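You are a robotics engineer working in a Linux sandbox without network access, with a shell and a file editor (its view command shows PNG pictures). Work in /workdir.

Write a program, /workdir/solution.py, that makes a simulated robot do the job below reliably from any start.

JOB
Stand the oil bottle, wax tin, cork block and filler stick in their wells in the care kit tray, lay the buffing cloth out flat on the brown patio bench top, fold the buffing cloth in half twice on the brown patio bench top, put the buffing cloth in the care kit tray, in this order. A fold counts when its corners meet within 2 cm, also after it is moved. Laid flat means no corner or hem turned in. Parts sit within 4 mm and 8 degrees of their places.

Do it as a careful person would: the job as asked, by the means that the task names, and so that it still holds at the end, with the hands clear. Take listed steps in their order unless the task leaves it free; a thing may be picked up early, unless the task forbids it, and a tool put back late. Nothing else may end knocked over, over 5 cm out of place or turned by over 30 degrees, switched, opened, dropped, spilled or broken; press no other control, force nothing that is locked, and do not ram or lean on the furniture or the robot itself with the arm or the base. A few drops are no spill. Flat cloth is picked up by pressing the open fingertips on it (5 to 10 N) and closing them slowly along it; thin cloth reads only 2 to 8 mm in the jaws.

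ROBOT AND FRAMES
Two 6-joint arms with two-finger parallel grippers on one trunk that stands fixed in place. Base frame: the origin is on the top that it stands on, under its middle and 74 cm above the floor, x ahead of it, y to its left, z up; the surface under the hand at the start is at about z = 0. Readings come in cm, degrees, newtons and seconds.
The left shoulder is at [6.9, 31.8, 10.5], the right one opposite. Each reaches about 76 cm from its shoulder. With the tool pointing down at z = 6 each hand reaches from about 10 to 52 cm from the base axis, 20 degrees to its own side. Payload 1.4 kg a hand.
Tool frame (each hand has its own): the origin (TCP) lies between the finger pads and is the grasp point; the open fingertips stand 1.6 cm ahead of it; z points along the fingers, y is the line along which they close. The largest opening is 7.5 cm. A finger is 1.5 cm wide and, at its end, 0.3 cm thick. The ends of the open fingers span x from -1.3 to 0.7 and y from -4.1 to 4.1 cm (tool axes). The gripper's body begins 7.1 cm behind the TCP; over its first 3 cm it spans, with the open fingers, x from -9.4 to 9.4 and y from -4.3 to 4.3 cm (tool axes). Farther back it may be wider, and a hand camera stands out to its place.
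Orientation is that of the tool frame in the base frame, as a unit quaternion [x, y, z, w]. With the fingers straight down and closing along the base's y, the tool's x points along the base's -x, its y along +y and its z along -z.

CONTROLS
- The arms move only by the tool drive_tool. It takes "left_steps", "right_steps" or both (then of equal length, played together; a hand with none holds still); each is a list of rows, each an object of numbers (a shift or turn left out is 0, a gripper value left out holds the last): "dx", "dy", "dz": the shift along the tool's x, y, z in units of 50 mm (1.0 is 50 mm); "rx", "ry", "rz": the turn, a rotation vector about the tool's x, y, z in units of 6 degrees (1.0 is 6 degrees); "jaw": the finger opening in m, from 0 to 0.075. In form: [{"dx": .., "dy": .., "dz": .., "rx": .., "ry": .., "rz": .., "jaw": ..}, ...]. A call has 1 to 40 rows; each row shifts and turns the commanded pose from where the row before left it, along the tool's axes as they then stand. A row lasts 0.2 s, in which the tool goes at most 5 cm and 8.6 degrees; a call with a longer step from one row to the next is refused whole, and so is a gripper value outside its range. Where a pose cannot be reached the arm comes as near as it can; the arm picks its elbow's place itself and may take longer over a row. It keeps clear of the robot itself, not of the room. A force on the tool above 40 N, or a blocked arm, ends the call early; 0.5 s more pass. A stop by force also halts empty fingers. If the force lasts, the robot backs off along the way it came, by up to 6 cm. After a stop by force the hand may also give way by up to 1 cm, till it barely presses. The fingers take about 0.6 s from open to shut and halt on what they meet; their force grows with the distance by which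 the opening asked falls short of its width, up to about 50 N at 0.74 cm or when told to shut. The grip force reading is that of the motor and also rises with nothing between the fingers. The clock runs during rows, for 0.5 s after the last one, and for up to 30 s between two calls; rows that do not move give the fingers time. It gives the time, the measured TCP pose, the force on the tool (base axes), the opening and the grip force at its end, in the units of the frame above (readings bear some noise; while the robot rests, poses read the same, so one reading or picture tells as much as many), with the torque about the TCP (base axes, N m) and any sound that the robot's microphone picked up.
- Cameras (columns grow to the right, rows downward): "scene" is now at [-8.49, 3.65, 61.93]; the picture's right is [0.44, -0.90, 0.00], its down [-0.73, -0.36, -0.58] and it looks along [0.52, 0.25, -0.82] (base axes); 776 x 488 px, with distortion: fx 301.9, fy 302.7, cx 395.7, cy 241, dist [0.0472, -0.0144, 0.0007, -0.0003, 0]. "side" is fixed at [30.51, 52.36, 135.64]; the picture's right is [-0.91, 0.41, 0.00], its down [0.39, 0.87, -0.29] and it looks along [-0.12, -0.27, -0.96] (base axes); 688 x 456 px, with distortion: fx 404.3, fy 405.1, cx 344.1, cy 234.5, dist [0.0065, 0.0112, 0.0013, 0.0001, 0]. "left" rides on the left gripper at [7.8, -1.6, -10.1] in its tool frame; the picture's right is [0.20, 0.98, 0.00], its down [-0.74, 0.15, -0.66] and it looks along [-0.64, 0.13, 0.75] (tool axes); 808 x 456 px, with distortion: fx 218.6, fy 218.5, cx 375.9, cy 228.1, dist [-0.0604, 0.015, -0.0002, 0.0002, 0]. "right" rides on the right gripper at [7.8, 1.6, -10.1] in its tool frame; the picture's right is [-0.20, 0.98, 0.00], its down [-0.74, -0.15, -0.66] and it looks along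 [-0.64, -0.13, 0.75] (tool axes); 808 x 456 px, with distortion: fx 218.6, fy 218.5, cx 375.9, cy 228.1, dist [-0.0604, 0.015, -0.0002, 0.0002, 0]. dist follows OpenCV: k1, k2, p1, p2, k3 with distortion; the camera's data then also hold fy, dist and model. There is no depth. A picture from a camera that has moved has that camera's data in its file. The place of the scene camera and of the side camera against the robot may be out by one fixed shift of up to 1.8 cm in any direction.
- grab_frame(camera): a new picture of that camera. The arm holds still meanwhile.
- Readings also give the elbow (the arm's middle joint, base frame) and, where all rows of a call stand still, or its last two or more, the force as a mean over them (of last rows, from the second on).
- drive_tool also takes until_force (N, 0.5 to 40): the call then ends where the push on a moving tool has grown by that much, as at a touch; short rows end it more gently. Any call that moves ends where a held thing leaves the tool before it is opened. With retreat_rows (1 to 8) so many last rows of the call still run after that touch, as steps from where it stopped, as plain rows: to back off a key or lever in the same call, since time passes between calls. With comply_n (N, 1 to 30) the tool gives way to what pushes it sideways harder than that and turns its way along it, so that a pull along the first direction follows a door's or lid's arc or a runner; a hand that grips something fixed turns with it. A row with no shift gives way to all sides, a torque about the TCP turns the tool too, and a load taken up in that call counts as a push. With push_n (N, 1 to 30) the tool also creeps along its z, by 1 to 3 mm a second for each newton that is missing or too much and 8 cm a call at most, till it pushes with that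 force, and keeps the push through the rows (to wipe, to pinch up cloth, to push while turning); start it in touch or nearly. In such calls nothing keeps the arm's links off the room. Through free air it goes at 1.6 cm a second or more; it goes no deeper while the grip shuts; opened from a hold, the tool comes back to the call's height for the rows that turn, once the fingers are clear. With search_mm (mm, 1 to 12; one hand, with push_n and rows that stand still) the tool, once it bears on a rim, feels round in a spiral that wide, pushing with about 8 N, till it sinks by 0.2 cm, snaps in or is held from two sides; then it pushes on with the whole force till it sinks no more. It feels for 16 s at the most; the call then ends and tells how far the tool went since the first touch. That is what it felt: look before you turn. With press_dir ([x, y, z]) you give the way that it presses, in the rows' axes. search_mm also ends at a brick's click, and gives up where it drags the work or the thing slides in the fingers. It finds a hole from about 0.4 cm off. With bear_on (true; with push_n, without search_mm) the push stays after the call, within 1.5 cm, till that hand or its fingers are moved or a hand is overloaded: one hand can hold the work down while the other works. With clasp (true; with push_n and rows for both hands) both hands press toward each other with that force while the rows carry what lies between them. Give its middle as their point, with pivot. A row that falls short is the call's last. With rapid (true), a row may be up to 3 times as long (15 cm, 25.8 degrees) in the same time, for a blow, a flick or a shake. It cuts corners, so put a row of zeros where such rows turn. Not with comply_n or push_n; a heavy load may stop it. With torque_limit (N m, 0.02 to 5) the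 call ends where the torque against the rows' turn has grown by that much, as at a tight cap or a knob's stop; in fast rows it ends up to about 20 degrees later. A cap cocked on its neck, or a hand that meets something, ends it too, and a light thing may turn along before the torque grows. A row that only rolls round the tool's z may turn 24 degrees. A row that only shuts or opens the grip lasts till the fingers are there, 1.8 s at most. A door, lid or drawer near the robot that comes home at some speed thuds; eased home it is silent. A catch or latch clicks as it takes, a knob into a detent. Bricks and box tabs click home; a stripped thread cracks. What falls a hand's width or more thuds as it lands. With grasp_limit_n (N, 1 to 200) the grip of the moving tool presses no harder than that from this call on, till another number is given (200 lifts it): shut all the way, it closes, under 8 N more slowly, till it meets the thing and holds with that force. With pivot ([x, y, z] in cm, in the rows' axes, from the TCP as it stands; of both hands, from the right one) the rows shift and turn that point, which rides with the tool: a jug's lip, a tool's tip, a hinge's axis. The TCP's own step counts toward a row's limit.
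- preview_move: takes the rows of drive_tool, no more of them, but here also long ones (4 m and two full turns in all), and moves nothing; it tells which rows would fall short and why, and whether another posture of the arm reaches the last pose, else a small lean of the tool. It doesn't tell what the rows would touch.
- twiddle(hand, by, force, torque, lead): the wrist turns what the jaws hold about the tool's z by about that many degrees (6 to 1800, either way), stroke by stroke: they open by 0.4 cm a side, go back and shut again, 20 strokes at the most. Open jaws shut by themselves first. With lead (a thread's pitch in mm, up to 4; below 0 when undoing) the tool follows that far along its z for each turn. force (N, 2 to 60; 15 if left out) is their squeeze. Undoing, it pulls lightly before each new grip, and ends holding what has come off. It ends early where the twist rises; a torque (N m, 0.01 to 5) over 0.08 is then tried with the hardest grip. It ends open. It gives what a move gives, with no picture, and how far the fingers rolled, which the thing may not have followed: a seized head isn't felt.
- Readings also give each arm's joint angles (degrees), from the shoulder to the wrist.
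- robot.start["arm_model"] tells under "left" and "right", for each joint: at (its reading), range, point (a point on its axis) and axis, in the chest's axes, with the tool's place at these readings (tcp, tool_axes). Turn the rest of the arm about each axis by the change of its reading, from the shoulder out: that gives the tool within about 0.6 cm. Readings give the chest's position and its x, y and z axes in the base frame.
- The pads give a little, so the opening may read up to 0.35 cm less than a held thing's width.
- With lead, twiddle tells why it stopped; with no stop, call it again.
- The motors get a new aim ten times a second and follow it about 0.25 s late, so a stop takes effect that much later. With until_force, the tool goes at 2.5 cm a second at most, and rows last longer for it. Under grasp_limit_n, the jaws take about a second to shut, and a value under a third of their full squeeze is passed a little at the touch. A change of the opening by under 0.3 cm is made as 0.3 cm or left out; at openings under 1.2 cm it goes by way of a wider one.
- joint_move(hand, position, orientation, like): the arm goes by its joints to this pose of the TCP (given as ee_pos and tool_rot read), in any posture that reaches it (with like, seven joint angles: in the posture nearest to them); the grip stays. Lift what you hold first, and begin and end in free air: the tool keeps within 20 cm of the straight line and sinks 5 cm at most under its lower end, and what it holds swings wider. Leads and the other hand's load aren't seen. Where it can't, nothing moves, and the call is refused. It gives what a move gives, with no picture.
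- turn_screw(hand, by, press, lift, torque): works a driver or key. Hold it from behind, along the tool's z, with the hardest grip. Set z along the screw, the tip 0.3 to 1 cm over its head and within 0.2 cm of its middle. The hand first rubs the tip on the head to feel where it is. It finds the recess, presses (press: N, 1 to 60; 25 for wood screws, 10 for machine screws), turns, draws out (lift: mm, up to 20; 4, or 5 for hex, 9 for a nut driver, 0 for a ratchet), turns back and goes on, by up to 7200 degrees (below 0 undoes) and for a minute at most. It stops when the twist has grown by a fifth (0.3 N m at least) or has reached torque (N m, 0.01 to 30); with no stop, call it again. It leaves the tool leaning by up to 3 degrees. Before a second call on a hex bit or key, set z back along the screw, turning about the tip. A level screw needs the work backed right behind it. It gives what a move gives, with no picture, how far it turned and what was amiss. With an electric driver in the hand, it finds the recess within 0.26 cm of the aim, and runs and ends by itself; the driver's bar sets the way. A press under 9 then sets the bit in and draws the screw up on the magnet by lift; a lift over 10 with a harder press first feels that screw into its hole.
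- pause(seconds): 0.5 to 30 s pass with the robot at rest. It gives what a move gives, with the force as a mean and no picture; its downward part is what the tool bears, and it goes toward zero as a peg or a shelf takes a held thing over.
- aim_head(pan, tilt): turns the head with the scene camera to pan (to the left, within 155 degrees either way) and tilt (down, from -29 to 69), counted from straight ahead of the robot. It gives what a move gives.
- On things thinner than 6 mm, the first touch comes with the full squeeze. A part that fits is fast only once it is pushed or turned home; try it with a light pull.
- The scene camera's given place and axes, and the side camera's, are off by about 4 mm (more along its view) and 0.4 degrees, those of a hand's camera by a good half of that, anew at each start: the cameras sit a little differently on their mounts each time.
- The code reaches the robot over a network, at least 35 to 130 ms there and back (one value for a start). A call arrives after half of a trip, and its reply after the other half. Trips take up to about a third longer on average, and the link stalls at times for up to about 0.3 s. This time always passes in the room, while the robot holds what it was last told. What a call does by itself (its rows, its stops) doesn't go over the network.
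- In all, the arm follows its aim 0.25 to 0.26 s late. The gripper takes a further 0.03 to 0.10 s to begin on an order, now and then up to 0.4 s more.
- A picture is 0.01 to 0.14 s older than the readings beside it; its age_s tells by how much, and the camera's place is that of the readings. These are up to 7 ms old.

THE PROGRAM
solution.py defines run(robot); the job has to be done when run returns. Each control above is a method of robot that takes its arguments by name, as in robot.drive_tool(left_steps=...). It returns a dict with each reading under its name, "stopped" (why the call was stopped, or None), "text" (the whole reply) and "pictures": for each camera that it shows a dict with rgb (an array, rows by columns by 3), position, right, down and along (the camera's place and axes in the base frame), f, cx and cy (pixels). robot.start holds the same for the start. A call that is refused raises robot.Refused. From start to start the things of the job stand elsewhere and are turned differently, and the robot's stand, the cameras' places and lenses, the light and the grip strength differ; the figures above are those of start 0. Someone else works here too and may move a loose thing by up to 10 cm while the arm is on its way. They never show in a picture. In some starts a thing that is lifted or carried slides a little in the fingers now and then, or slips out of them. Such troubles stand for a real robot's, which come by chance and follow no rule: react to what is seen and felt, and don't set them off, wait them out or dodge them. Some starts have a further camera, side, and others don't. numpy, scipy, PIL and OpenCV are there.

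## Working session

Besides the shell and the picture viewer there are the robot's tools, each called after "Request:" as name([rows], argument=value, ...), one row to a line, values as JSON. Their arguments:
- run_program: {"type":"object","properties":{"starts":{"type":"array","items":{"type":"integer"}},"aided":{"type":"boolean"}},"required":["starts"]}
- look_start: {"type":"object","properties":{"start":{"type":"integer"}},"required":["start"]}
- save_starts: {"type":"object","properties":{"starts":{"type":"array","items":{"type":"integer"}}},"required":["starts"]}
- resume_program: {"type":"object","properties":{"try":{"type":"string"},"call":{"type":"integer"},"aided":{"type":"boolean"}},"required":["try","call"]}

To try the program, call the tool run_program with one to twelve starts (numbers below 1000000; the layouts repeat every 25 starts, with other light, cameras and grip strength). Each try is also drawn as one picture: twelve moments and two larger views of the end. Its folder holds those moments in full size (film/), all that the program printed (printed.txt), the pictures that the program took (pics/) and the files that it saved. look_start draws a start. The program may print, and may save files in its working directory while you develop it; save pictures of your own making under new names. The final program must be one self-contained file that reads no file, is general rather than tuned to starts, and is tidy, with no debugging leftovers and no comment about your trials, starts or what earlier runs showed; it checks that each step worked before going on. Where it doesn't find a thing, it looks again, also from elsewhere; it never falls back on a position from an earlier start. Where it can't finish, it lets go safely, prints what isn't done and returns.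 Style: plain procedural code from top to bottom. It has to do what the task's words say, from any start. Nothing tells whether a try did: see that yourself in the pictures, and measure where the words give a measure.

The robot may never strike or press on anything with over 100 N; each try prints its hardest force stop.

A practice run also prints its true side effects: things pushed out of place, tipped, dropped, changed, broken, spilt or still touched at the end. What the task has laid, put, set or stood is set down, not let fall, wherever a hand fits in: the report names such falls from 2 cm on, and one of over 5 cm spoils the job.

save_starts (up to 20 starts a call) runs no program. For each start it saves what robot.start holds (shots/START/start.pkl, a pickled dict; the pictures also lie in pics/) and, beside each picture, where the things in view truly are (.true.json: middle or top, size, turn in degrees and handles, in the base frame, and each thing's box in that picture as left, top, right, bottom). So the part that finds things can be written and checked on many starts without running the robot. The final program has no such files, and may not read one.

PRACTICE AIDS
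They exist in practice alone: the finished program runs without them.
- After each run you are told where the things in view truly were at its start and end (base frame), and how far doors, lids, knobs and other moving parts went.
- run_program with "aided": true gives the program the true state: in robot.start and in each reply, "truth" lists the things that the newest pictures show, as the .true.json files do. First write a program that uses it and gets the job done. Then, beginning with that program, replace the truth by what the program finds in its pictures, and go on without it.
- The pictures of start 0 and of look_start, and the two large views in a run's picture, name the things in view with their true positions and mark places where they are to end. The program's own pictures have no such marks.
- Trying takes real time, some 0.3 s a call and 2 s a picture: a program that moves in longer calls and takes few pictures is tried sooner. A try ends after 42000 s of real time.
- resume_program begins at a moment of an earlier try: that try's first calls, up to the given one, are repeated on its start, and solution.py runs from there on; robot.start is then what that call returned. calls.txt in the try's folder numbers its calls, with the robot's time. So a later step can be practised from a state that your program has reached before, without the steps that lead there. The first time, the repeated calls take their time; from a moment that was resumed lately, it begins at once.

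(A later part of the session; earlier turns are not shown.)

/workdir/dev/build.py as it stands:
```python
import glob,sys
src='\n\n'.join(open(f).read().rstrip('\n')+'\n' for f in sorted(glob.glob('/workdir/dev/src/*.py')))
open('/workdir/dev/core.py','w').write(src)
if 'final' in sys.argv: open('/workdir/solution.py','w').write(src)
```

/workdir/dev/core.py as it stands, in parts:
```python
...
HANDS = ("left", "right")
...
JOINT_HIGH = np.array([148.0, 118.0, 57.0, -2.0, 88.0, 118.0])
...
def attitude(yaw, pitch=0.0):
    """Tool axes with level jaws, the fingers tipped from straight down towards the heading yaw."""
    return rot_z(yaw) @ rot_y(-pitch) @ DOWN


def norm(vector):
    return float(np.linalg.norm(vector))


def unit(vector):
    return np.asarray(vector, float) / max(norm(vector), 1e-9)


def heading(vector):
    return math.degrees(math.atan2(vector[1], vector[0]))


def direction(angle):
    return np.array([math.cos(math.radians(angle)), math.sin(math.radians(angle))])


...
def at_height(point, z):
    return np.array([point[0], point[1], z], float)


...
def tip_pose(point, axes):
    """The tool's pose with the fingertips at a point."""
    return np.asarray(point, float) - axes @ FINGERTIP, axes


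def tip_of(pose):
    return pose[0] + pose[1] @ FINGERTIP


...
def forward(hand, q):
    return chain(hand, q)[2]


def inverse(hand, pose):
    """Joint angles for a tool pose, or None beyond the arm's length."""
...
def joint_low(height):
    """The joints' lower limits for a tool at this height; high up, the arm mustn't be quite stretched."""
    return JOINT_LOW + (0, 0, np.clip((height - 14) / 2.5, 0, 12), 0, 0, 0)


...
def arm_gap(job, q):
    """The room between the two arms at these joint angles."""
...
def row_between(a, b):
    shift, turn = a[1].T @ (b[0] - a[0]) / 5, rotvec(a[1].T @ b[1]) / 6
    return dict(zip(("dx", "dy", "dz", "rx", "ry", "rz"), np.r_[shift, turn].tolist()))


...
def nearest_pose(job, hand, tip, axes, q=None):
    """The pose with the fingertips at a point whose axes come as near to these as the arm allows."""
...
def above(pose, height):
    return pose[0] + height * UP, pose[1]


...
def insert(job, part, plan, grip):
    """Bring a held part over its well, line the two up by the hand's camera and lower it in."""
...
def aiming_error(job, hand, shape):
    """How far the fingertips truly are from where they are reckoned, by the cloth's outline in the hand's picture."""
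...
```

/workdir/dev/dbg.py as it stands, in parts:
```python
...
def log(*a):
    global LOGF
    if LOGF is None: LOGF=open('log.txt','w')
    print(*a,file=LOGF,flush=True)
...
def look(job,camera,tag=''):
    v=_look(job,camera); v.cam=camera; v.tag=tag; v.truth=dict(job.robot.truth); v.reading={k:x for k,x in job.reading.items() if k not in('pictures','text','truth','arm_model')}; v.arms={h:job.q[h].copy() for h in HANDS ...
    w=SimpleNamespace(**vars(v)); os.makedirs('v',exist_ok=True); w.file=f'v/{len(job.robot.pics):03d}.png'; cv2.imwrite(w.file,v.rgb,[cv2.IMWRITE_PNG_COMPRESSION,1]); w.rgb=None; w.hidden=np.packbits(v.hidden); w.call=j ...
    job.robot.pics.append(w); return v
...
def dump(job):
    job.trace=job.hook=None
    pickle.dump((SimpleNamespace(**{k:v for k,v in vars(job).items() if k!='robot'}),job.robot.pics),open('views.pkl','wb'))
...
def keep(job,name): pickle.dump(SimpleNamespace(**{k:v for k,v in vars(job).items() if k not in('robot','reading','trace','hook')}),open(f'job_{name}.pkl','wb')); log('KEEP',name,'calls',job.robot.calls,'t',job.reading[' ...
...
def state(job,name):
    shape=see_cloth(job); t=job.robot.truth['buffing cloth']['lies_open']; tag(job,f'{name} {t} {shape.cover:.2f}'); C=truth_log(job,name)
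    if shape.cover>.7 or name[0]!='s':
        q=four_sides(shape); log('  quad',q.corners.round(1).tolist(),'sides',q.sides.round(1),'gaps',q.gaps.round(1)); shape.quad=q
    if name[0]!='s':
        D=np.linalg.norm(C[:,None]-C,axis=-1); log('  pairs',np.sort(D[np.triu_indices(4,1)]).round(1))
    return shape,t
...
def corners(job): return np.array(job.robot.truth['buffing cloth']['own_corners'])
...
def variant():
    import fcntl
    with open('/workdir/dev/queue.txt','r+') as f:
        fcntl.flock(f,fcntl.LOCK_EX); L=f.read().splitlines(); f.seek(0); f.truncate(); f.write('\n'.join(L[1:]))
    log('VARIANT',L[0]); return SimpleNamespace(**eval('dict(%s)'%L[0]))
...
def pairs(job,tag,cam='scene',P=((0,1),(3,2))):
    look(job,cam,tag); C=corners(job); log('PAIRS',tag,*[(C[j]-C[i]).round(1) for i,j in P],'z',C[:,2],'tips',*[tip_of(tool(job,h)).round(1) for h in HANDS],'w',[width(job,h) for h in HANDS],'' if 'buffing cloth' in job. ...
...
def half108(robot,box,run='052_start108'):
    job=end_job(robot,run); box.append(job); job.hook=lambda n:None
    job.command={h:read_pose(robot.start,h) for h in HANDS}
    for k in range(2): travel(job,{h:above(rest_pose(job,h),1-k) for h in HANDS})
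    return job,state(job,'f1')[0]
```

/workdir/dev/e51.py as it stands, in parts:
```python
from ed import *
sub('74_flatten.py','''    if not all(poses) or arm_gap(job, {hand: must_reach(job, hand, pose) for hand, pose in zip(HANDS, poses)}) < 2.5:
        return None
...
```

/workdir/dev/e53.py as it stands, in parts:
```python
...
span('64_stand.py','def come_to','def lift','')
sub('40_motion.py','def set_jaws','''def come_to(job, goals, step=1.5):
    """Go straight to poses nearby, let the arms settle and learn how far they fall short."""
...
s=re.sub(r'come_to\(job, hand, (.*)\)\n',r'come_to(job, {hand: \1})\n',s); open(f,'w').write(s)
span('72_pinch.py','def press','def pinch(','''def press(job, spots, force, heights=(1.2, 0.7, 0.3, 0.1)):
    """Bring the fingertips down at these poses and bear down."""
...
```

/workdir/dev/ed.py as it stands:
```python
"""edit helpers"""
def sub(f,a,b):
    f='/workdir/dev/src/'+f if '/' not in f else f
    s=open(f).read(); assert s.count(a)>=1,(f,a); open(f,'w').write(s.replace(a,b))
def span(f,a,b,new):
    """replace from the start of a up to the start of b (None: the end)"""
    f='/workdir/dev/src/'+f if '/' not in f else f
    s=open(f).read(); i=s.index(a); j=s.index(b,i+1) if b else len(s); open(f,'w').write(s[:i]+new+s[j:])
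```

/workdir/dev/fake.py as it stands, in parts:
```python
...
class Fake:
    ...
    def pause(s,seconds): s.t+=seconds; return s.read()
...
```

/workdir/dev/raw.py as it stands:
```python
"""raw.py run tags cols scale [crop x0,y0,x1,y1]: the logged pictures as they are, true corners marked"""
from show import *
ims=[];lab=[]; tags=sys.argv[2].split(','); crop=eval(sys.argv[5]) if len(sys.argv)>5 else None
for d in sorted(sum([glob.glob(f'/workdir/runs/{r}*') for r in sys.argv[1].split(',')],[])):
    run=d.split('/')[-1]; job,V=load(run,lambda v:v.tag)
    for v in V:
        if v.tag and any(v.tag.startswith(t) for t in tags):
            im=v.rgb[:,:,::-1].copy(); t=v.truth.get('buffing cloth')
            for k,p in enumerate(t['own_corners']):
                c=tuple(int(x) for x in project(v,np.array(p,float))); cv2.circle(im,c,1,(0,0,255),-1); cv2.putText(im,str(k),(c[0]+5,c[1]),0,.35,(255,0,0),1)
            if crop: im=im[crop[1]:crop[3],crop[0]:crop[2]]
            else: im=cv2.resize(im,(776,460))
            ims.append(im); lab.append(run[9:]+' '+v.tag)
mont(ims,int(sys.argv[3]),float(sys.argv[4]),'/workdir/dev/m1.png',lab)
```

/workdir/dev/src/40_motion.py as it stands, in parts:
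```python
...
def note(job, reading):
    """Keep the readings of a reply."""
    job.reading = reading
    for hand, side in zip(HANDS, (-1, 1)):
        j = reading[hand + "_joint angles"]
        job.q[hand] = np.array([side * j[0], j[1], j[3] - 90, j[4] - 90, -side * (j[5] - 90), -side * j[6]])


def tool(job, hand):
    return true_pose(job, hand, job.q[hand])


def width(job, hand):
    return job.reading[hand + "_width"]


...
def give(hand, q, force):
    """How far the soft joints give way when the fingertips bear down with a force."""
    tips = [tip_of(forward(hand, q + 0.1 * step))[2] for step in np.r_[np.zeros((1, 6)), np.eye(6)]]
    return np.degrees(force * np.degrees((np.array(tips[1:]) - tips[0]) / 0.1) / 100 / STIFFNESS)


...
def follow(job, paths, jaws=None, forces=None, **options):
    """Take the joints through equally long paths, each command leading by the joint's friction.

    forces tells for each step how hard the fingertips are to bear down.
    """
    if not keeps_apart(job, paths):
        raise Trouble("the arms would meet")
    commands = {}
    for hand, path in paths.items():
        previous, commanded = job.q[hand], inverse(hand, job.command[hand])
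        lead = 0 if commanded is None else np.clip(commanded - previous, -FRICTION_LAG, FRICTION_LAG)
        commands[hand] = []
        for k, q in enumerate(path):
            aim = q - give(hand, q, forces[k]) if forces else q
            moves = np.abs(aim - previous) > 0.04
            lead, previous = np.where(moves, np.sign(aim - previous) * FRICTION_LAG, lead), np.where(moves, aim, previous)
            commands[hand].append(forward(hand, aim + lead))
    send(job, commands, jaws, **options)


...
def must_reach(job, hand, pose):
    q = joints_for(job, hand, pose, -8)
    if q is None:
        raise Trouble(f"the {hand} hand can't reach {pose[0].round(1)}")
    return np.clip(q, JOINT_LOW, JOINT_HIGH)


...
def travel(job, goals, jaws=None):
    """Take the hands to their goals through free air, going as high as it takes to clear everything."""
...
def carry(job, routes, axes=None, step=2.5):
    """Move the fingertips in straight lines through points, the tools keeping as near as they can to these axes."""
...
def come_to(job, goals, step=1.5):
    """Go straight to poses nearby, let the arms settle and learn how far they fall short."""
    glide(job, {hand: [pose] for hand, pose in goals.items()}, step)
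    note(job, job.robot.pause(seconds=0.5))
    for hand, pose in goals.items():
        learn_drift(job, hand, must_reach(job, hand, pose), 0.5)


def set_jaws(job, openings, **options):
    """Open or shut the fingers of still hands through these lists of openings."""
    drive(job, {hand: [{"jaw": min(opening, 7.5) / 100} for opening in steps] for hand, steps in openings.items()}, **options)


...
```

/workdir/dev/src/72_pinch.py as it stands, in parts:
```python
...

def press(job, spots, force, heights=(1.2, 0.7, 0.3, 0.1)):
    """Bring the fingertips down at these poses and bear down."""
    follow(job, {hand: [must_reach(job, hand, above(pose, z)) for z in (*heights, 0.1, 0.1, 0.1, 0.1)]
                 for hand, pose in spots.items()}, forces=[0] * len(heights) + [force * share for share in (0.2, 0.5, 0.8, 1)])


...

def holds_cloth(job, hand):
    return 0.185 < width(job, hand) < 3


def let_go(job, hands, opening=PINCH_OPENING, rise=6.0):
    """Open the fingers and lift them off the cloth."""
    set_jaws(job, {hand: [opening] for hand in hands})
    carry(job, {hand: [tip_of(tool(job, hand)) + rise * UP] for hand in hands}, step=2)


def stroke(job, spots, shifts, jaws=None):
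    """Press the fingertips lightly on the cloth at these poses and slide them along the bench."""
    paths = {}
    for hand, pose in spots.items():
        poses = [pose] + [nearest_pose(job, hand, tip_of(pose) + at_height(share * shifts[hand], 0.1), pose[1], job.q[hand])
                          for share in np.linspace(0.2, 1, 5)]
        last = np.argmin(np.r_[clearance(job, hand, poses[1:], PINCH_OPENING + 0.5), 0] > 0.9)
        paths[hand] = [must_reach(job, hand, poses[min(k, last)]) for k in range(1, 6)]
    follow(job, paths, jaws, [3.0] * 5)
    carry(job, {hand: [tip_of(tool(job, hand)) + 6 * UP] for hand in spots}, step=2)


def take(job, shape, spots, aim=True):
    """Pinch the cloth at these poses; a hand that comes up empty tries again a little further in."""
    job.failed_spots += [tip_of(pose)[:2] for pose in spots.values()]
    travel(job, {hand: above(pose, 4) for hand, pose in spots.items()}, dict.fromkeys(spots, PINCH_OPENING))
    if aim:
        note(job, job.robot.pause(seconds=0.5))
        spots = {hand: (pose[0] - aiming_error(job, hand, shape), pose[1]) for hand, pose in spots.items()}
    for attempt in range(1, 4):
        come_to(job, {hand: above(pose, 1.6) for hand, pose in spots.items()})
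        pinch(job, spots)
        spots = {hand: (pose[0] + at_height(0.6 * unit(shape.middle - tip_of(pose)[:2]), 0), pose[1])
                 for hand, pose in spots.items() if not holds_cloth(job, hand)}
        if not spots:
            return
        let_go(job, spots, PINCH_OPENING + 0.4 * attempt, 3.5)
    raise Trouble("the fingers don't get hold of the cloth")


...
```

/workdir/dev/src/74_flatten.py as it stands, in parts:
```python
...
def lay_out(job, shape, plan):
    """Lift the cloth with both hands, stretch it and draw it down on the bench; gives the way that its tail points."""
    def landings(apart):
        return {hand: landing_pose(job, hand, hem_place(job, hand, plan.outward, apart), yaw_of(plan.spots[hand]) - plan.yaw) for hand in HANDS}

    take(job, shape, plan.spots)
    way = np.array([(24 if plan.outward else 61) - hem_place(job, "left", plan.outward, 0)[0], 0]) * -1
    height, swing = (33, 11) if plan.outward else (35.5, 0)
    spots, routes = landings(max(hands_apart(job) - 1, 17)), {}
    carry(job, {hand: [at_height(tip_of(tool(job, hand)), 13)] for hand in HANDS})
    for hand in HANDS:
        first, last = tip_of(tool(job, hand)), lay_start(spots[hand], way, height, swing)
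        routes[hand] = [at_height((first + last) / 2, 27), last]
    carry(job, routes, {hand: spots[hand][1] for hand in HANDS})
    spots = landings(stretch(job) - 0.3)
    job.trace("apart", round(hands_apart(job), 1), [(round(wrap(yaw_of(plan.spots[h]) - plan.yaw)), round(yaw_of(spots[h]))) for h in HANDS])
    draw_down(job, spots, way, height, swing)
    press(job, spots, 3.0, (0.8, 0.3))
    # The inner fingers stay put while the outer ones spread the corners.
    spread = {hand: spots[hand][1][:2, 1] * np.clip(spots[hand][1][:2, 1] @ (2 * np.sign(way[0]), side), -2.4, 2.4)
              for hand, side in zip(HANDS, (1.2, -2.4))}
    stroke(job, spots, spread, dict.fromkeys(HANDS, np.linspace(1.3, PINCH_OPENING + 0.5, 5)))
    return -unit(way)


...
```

View /workdir/dev/m1.png

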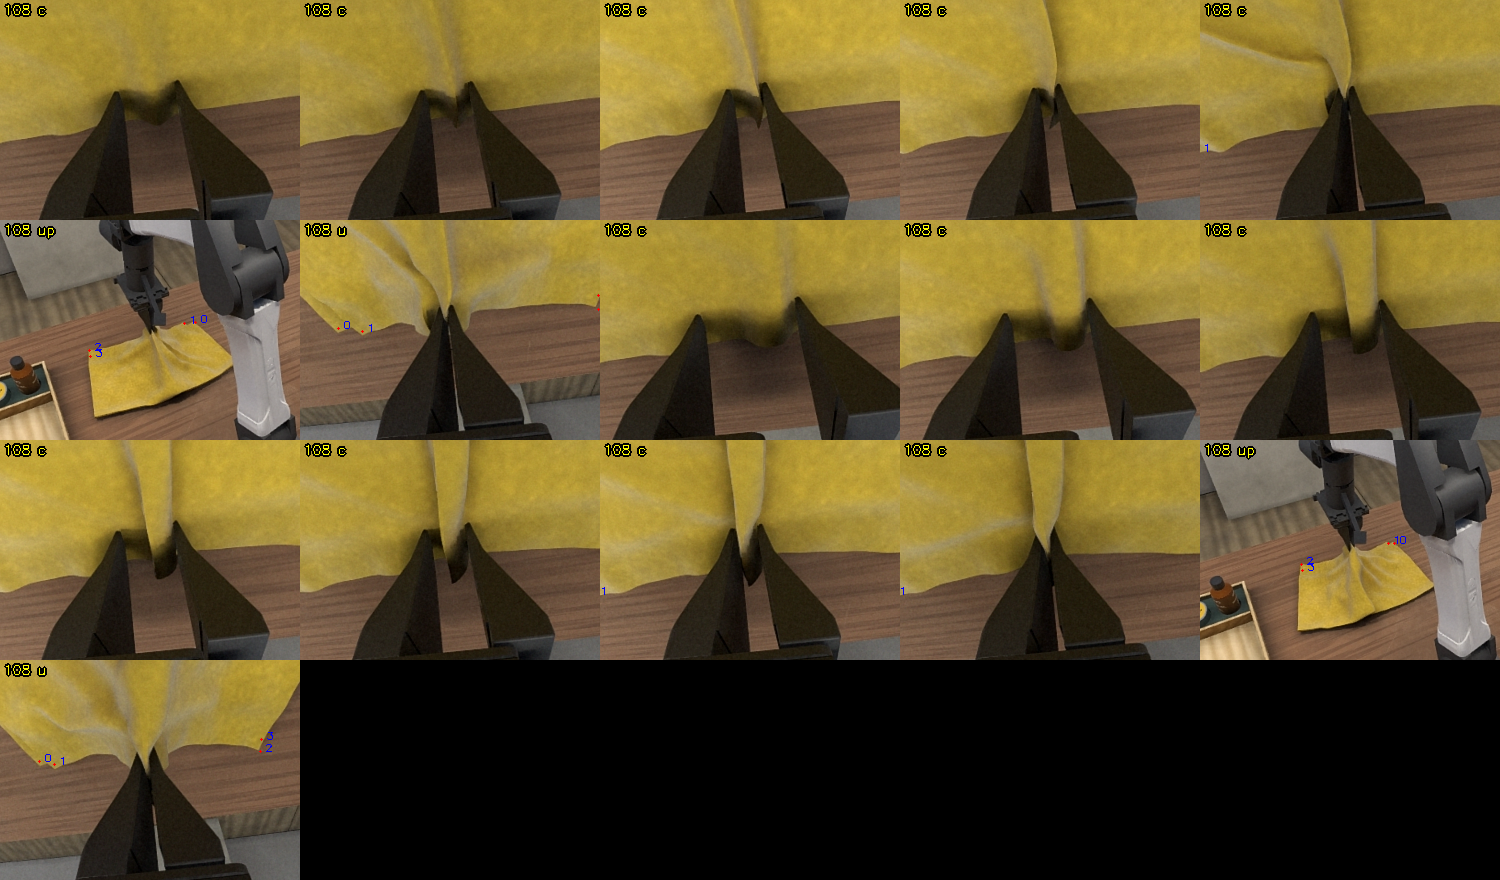

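```bash
cd /workdir/dev; cat > e54.py <<'E'
from ed import *
sub('40_motion.py','aim = q - give(hand, q, forces[k]) if forces else q','aim = q - give(hand, q, forces[hand][k]) if forces else q')
sub('40_motion.py','forces tells for each step how hard the fingertips are to bear down.','forces tells for each hand and step how hard the fingertips are to bear down.')
span('72_pinch.py','def press','def holds_cloth','''def press(job, spots, forces, heights=(1.2, 0.7, 0.3, 0.1), shares=(0.2, 0.5, 0.8, 1)):
    """Bring the fingertips down at these poses and bear down with growing shares of these forces."""
    follow(job, {hand: [must_reach(job, hand, above(pose, z)) for z in (*heights, *[0.1] * len(shares))] for hand, pose in spots.items()},
           forces={hand: np.r_[np.zeros(len(heights)), shares] * forces[hand] for hand in spots})


def shut_along(job, spots, forces, opening):
    """Close the pressed fingertips slowly to an opening; should the call be stopped, press again and go on."""
    for _ in range(6):
        steps = 1 + int(max(width(job, hand) - opening for hand in spots) / 0.45)
        try:
            return set_jaws(job, {hand: np.linspace(width(job, hand), opening, steps + 1)[1:] if opening else [0] * 3
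                                  for hand in spots}, grasp_limit_n=200)
        except Trouble:
            press(job, spots, forces, (), (0.6, 1))


def pinch(job, spots, forces):
    """Press the open fingertips on the cloth at these poses and close them along it, easing off for the last squeeze."""
    press(job, spots, forces)
    shut_along(job, spots, forces, 1.3)
    forces = dict.fromkeys(spots, job.ease)
    press(job, spots, forces, (), (1, 1))
    shut_along(job, spots, forces, 0)


''')
sub('72_pinch.py','follow(job, paths, jaws, [3.0] * 5)','follow(job, paths, jaws, dict.fromkeys(paths, [3.0] * 5))')
sub('72_pinch.py','        pinch(job, spots)\n','        pinch(job, spots, dict.fromkeys(spots, 7.0))\n')
sub('74_flatten.py','press(job, spots, 3.0, (0.8, 0.3))','press(job, spots, dict.fromkeys(HANDS, 3.0), (0.8, 0.3))')
E
python3 e54.py; python3 build.py; cd ..; cat > solution.py <<'E'
import sys; sys.path.insert(0,'/workdir/dev')
from dbg import *
def grab(job,shape,spots,forces,opening=4.4):
    travel(job,{h:above(p,4) for h,p in spots.items()},dict.fromkeys(spots,opening)); note(job,job.robot.pause(seconds=.5))
    spots={h:(p[0]-aiming_error(job,h,shape),p[1]) for h,p in spots.items()}
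    come_to(job,{h:above(p,1.6) for h,p in spots.items()}); log('gap',round(arm_gap(job,job.q),1)); pinch(job,spots,forces); job.hook('shut')
def fold2(job,shape,V):
    fl,nl,nr,fr=shape.quad.corners; C,O=(nl+nr)/2,(fl+fr)/2; out=unit(O-C); yaw=heading(out)
    P={'left':C+V.ci*out,'right':O-V.oi*out}
    grab(job,shape,{h:tip_pose(at_height(P[h],0),attitude(yaw,t)) for h,t in zip(HANDS,(38,-10))},dict(zip(HANDS,V.force)))
    carry(job,{h:[at_height(P[h],7)] for h in HANDS},{h:attitude(yaw,t) for h,t in zip(HANDS,(44,-5))},2); job.hook('tent'); look(job,'left','t')
    log('  tent',[round(norm(c-tip_of(tool(job,'right'))),1) for c in corners(job)])
    way=V.way*direction(yaw+90)
    ends={h:P[h]+way*.45+s*.4*out for h,s in zip(HANDS,(-1,1))}; axes={h:attitude(yaw,t) for h,t in zip(HANDS,(55,0))}
    routes={h:[at_height(P[h],12),at_height(P[h],19),at_height(e-way,19)] for h,e in ends.items()}
    carry(job,routes,axes,2); note(job,job.robot.pause(seconds=1)); job.hook('hang')
    carry(job,{h:[at_height(e-s*way,z) for s,z in ((0.92,16.3),(0.58,14),(0.29,10.5),(0,V.z))] for h,e in ends.items()},{h:attitude(yaw,t) for h,t in zip(HANDS,(48,-8))}); job.hook('laid')
    let_go(job,HANDS)
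@guarded
def run(robot,box):
    V=variant(); job,shape=half108(robot,box,'053_start108'); job.ease=V.ease
    job.hook=lambda n:(pairs(job,n,P=((0,1),(0,2),(0,3))),look(job,'right','r'),log('   gap',round(arm_gap(job,job.q),1)))
    fold2(job,shape,V); shape,t=state(job,'f2'); job.hook('f2'); keep(job,'quarter')
E
cat > dev/queue.txt <<'E'
force=(8,16),ease=4,ci=1.2,oi=2.0,way=-20,z=5.5
E
sed -n 270,274p runs/053*/calls.txt
```

```text
270 543.4 s drive_tool
271 550.3 s drive_tool
272 550.4 s grab_frame
273 550.6 s grab_frame
274 558.8 s drive_tool
```

Request:
resume_program(try="053_start108", call=272, aided=true)

```text
start 108: the program ran to its end; ended at 561 s after 4 calls; force stops 0; side effects: none; picture: runs/058_start108/film.png
truly, at the start (base frame, cm): worktop oil bottle middle [42.6, 29.3, 5.2], turned 31.0 degrees; wax tin middle [42.1, -13.8, 1.9], turned 126.0 degrees; cork block middle [50.9, 5.6, 1.9], turned 99.0 degrees; filler stick middle [49.2, 17.9, 3.4], turned 178.0 degrees; buffing cloth middle [1.6, 58.6, 2.2], its own corners [[14.3, 62.4, 0.4], [2.4, 64.9, 0.1], [-9.1, 63.7, 0.1], [-3.6, 49.6, 0.1]], 21% lying open; brown patio bench top top [22.0, -20.0, 0.0], turned -90.0 degrees; care kit tray top [23.6, 12.0, 0.6], turned -90.0 degrees; care kit tray middle [27.5, 12.0, 1.8], turned 90.0 degrees
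truly, at the end (base frame, cm): worktop oil bottle middle [39.5, 3.4, 5.8], turned -77.0 degrees; wax tin middle [39.6, 9.8, 2.5], turned 128.0 degrees; cork block middle [39.6, 17.0, 2.5], turned -90.0 degrees; filler stick middle [39.7, 21.9, 4.0], turned -169.0 degrees; buffing cloth middle [32.7, -23.3, 0.3], its own corners [[30.5, -42.5, 0.1], [31.9, -42.6, 0.1], [48.7, -11.7, 1.0], [48.4, -12.4, 0.1]], 51% lying open; brown patio bench top top [22.0, -20.0, 0.0], turned -90.0 degrees; care kit tray top [23.5, 12.0, 0.6], turned -90.0 degrees; care kit tray middle [27.5, 12.0, 1.8], turned 90.0 degrees
```

```bash
cd /workdir; cat runs/058*/log.txt | grep -v -e '  press' | cut -c1-220; cd dev; python3 raw.py 058 shut,tent,t,hang,laid,f,r 4 .5
```

```text
VARIANT force=(8,16),ease=4,ci=1.2,oi=2.0,way=-20,z=5.5
CLOTH f1  [[30.5, -42.5, 0.1], [31.9, -42.6, 0.1], [48.7, -11.7, 1.0], [48.4, -12.4, 0.1]] 0.51 t 552.7 calls 3
  quad [[49.599998474121094, -11.300000190734863], [33.900001525878906, -3.4000000953674316], [18.0, -35.20000076293945], [32.70000076293945, -43.0]] sides [17.5 35.5 16.6 35.9] gaps [0.2 0.2 0.4 1.4]
  pairs [ 1.2  1.4 34.4 35.  35.2 35.8]
SHORT ['right hand out of reach, approached as far as the arm can: row 36 (row 36: the arm would meet the other arm; short by 1.5 cm and 0.0 degrees)'] [[25.0, -20.0, 7.0], [40.0, -27.0, 9.0]] [[75.0, 40.0, 0.0, 67.0, 43
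FAILED grab
    travel(job,{h:above(p,4) for h,p in spots.items()},dict.fromkeys(spots,opening)); note(job,job.robot.pause(seconds=.5))
    ~~~~~~^^^^^^^^^^^^^^^^^^^^^^^^^^^^^^^^^^^^^^^^^^^^^^^^^^^^^^^^^^^^^^^^^^^^^^^^^^
  File "/workdir/dev/core.py", line 731, in travel
    follow(job, paths, jaws)
    ~~~~~~^^^^^^^^^^^^^^^^^^
  File "/workdir/dev/core.py", line 651, in follow
    send(job, commands, jaws, **options)
    ~~~~^^^^^^^^^^^^^^^^^^^^^^^^^^^^^^^^
  File "/workdir/dev/core.py", line 619, in send
    drive(job, {hand: rows[hand][first:first + 40] for hand in rows}, **options)
    ~~~~~^^^^^^^^^^^^^^^^^^^^^^^^^^^^^^^^^^^^^^^^^^^^^^^^^^^^^^^^^^^^^^^^^^^^^^^
  File "/workdir/dev/core.py", line 600, in drive
    raise Trouble(problem)
core.Trouble: right hand out of reach, approached as far as the arm can: row 36 (row 36: the arm would meet the other arm; short by 1.5 cm and 0.0 degrees)
```

View /workdir/dev/m1.png

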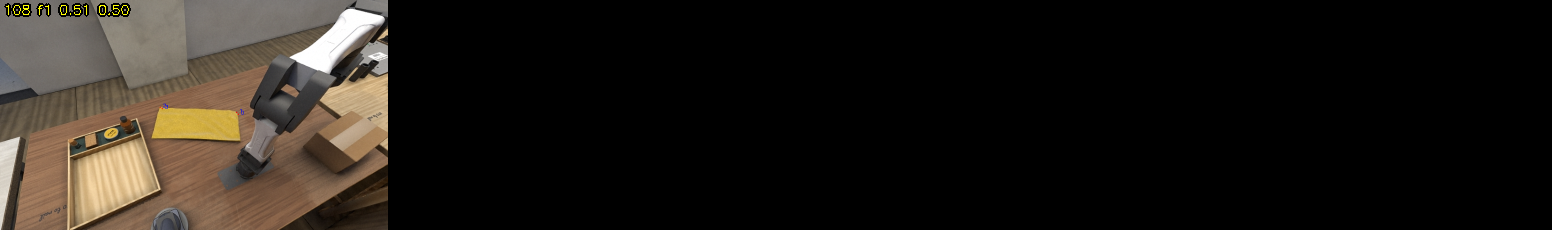

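```bash
cd /workdir; cp solution.py dev/x_fold2.py; cat > solution.py <<'E'
import sys,re; sys.path.insert(0,'/workdir/dev')
from dbg import *
@guarded
def run(robot,box):
    job,shape=half108(robot,box,'053_start108'); rng=np.random.default_rng(0); out=[]
    for L,yaw,pitch in (((27,-19,4),-30,38),((27,-19,4),-30,24),((27,-19,19),-30,55),((22,-27,8),-30,45),((34,-8,6),0,15),((30,-7,6),-90,5),((30,-7,12),-90,35),((40,-7,33),0,60),((24,-8,6),-140,0)):
        travel(job,{'left':nearest_pose(job,'left',np.array(L,float),attitude(yaw,pitch))}); note(job,job.robot.pause(seconds=.5))
        ql=job.q['left'].copy(); qc=inverse('left',job.command['left']); n=0
        for k in range(400):
            a=rng.uniform(-110,10) if k%3 else rng.uniform(-45,-15); ry=rng.uniform(-110,110) if k%3 else rng.uniform(-60,0); rp=rng.uniform(-25,35) if L[2]<25 else rng.uniform(35,70); dz=rng.uniform(-3,5)
            poses=[tip_pose(np.array(L)+at_height(d*direction(a),dz),attitude(ry,rp)) for d in np.arange(26,5,-1.)]
            qs=[inverse('right',p) for p in poses]
            ok=[q is not None and np.all(q>joint_low(p[0][2])+3) and np.all(q<JOINT_HIGH-3) for p,q in zip(poses,qs)]
            if not all(ok[:14]) or arm_gap(job,{'left':ql,'right':qs[0]})<7: continue
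            m=ok.index(False) if False in ok else len(ok); poses=poses[:m]; qs=qs[:m]
            q0=inverse('right',job.command['right']); pre=[forward('right',q) for q in np.linspace(q0,qs[0],7)[1:-1]]
            P=[job.command['right']]+pre+poses
            try: r=robot.preview_move(right_steps=[row_between(x,y) for x,y in zip(P,P[1:])])
            except Exception as e: log('ERR',str(e)[:200]); continue
            t=r['text'] if isinstance(r,dict) else str(r)
            out.append((ql,qc,qs,t)); n+=1
            if n<3: log(L,t[:420])
            if n>=45: break
    pickle.dump(out,open('prev.pkl','wb'))
E
```

```text
(no output)
```

Request:
resume_program(try="053_start108", call=272, aided=true)

```text
start 108: the program ran to its end; ended at 582 s after 116 calls; force stops 0; side effects: none; picture: runs/059_start108/film.png
truly, at the start (base frame, cm): worktop oil bottle middle [42.6, 29.3, 5.2], turned 31.0 degrees; wax tin middle [42.1, -13.8, 1.9], turned 126.0 degrees; cork block middle [50.9, 5.6, 1.9], turned 99.0 degrees; filler stick middle [49.2, 17.9, 3.4], turned 178.0 degrees; buffing cloth middle [1.6, 58.6, 2.2], its own corners [[14.3, 62.4, 0.4], [2.4, 64.9, 0.1], [-9.1, 63.7, 0.1], [-3.6, 49.6, 0.1]], 21% lying open; brown patio bench top top [22.0, -20.0, 0.0], turned -90.0 degrees; care kit tray top [23.6, 12.0, 0.6], turned -90.0 degrees; care kit tray middle [27.5, 12.0, 1.8], turned 90.0 degrees
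truly, at the end (base frame, cm): worktop oil bottle middle [39.5, 3.4, 5.8], turned -77.0 degrees; wax tin middle [39.6, 9.8, 2.5], turned 128.0 degrees; cork block middle [39.6, 17.0, 2.5], turned -90.0 degrees; filler stick middle [39.7, 21.9, 4.0], turned -169.0 degrees; buffing cloth middle [32.7, -23.3, 0.3], its own corners [[30.5, -42.5, 0.1], [31.9, -42.6, 0.1], [48.7, -11.7, 1.0], [48.4, -12.4, 0.1]], 51% lying open; brown patio bench top top [22.0, -20.0, 0.0], turned -90.0 degrees; care kit tray top [23.5, 12.0, 0.6], turned -90.0 degrees; care kit carton middle [-0.5, -66.0, 5.5], turned 96.0 degrees; care kit tray middle [27.5, 12.0, 1.8], turned 90.0 degrees
```

```bash
cd /workdir; cat runs/059*/log.txt | cut -c1-450 | head -30
```

```text
CLOTH f1  [[30.5, -42.5, 0.1], [31.9, -42.6, 0.1], [48.7, -11.7, 1.0], [48.4, -12.4, 0.1]] 0.51 t 552.5 calls 3
  quad [[49.599998474121094, -11.399999618530273], [34.0, -3.4000000953674316], [17.899999618530273, -35.099998474121094], [32.70000076293945, -43.0]] sides [17.5 35.6 16.7 35.8] gaps [0.2 0.2 0.4 1.2]
  pairs [ 1.2  1.4 34.4 35.  35.2 35.8]
(27, -19, 4) every row is in reach
(27, -19, 4) every row is in reach
(27, -19, 4) right hand would fall short: row 22, 23, 24, 25 (row 22: the arm would meet the other arm; short by 0.9 cm and 0.0 degrees; no clear posture reaches the last pose from here; it does with the tool turned by [13.0, 7.0, -2.0] degrees about the base axes)
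(27, -19, 4) right hand would fall short: row 22, 23, 24, 25, 26 (row 22: the arm would meet the other arm; short by 0.5 cm and 0.0 degrees; no clear posture reaches the last pose from here; it does with the tool turned by [-3.0, 15.0, 2.0] degrees about the base axes)
(27, -19, 19) every row is in reach
(27, -19, 19) every row is in reach
SHORT ['left hand out of reach, approached as far as the arm can: row 5 (row 5: the arm would meet the other arm; short by 0.7 cm and 0.0 degrees)'] [[21.0, -26.0, 13.0], [15.0, -58.0, 25.0]] [[83.0, 50.0, 0.0, 40.0, 52.0, 126.0, 38.0], [-73.0, -9.0, 0.0, 87.0, 70.0, 89.0, -1.0]]
FAILED n
    travel(job,{'left':nearest_pose(job,'left',np.array(L,float),attitude(yaw,pitch))}); note(job,job.robot.pause(seconds=.5))
    ~~~~~~^^^^^^^^^^^^^^^^^^^^^^^^^^^^^^^^^^^^^^^^^^^^^^^^^^^^^^^^^^^^^^^^^^^^^^^^^^^^^
  File "/workdir/dev/core.py", line 731, in travel
    follow(job, paths, jaws)
    ~~~~~~^^^^^^^^^^^^^^^^^^
  File "/workdir/dev/core.py", line 651, in follow
    send(job, commands, jaws, **options)
    ~~~~^^^^^^^^^^^^^^^^^^^^^^^^^^^^^^^^
  File "/workdir/dev/core.py", line 619, in send
    drive(job, {hand: rows[hand][first:first + 40] for hand in rows}, **options)
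    ~~~~~^^^^^^^^^^^^^^^^^^^^^^^^^^^^^^^^^^^^^^^^^^^^^^^^^^^^^^^^^^^^^^^^^^^^^^^
  File "/workdir/dev/core.py", line 600, in drive
    raise Trouble(problem)
core.Trouble: left hand out of reach, approached as far as the arm can: row 5 (row 5: the arm would meet the other arm; short by 0.7 cm and 0.0 degrees)
```

```bash
cd /workdir; ls; ls dev dev/src; wc -l dev/src/*.py; cat solution.py
```

```text
dev
pics
runs
shots
solution.py
start0
dev:
__pycache__
build.py
core.py
data.py
dbg.py
e50.py
e51.py
e52.py
e53.py
e54.py
ed.py
fake.py
kin0.py
lib0.py
list.py
m1.png
m2.png
mont.py
queue.txt
raw.py
show.py
showp.py
src
t1.py
t10.py
t11.pkl
t11.py
t12.py
t13.py
t14.py
t15.py
t16.py
t17.py
t18.py
t19.py
t2.pkl
t2.py
t20.py
t21.py
t22.py
t23.py
t24.py
t25.py
t26.py
t27.py
t28.py
t29.py
t3.py
t30.py
t31.py
t32.py
t33.py
t34.py
t35.py
t36.py
t37.py
t4.py
t40.py
t41.py
t5.py
t50.py
t51.py
t52.py
t6.py
t7.py
t8.py
t9.py
tray0.py
truth.py
vis0.py
x_fold2.py

dev/src:
00_head.py
10_geometry.py
20_hand.py
30_tray.py
40_motion.py
50_looking.py
60_part_sight.py
62_parts.py
64_stand.py
70_cloth.py
72_pinch.py
74_flatten.py
76_fold.py
   65 dev/src/00_head.py
  247 dev/src/10_geometry.py
   76 dev/src/20_hand.py
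  157 dev/src/30_tray.py
  257 dev/src/40_motion.py
  114 dev/src/50_looking.py
  172 dev/src/60_part_sight.py
   90 dev/src/62_parts.py
  213 dev/src/64_stand.py
  117 dev/src/70_cloth.py
  150 dev/src/72_pinch.py
  129 dev/src/74_flatten.py
   61 dev/src/76_fold.py
 1848 total
import sys,re; sys.path.insert(0,'/workdir/dev')
from dbg import *
@guarded
def run(robot,box):
    job,shape=half108(robot,box,'053_start108'); rng=np.random.default_rng(0); out=[]
    for L,yaw,pitch in (((27,-19,4),-30,38),((27,-19,4),-30,24),((27,-19,19),-30,55),((22,-27,8),-30,45),((34,-8,6),0,15),((30,-7,6),-90,5),((30,-7,12),-90,35),((40,-7,33),0,60),((24,-8,6),-140,0)):
        travel(job,{'left':nearest_pose(job,'left',np.array(L,float),attitude(yaw,pitch))}); note(job,job.robot.pause(seconds=.5))
        ql=job.q['left'].copy(); qc=inverse('left',job.command['left']); n=0
        for k in range(400):
            a=rng.uniform(-110,10) if k%3 else rng.uniform(-45,-15); ry=rng.uniform(-110,110) if k%3 else rng.uniform(-60,0); rp=rng.uniform(-25,35) if L[2]<25 else rng.uniform(35,70); dz=rng.uniform(-3,5)
            poses=[tip_pose(np.array(L)+at_height(d*direction(a),dz),attitude(ry,rp)) for d in np.arange(26,5,-1.)]
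            qs=[inverse('right',p) for p in poses]
            ok=[q is not None and np.all(q>joint_low(p[0][2])+3) and np.all(q<JOINT_HIGH-3) for p,q in zip(poses,qs)]
            if not all(ok[:14]) or arm_gap(job,{'left':ql,'right':qs[0]})<7: continue
            m=ok.index(False) if False in ok else len(ok); poses=poses[:m]; qs=qs[:m]
            q0=inverse('right',job.command['right']); pre=[forward('right',q) for q in np.linspace(q0,qs[0],7)[1:-1]]
            P=[job.command['right']]+pre+poses
            try: r=robot.preview_move(right_steps=[row_between(x,y) for x,y in zip(P,P[1:])])
            except Exception as e: log('ERR',str(e)[:200]); continue
            t=r['text'] if isinstance(r,dict) else str(r)
            out.append((ql,qc,qs,t)); n+=1
            if n<3: log(L,t[:420])
            if n>=45: break
    pickle.dump(out,open('prev.pkl','wb'))
```

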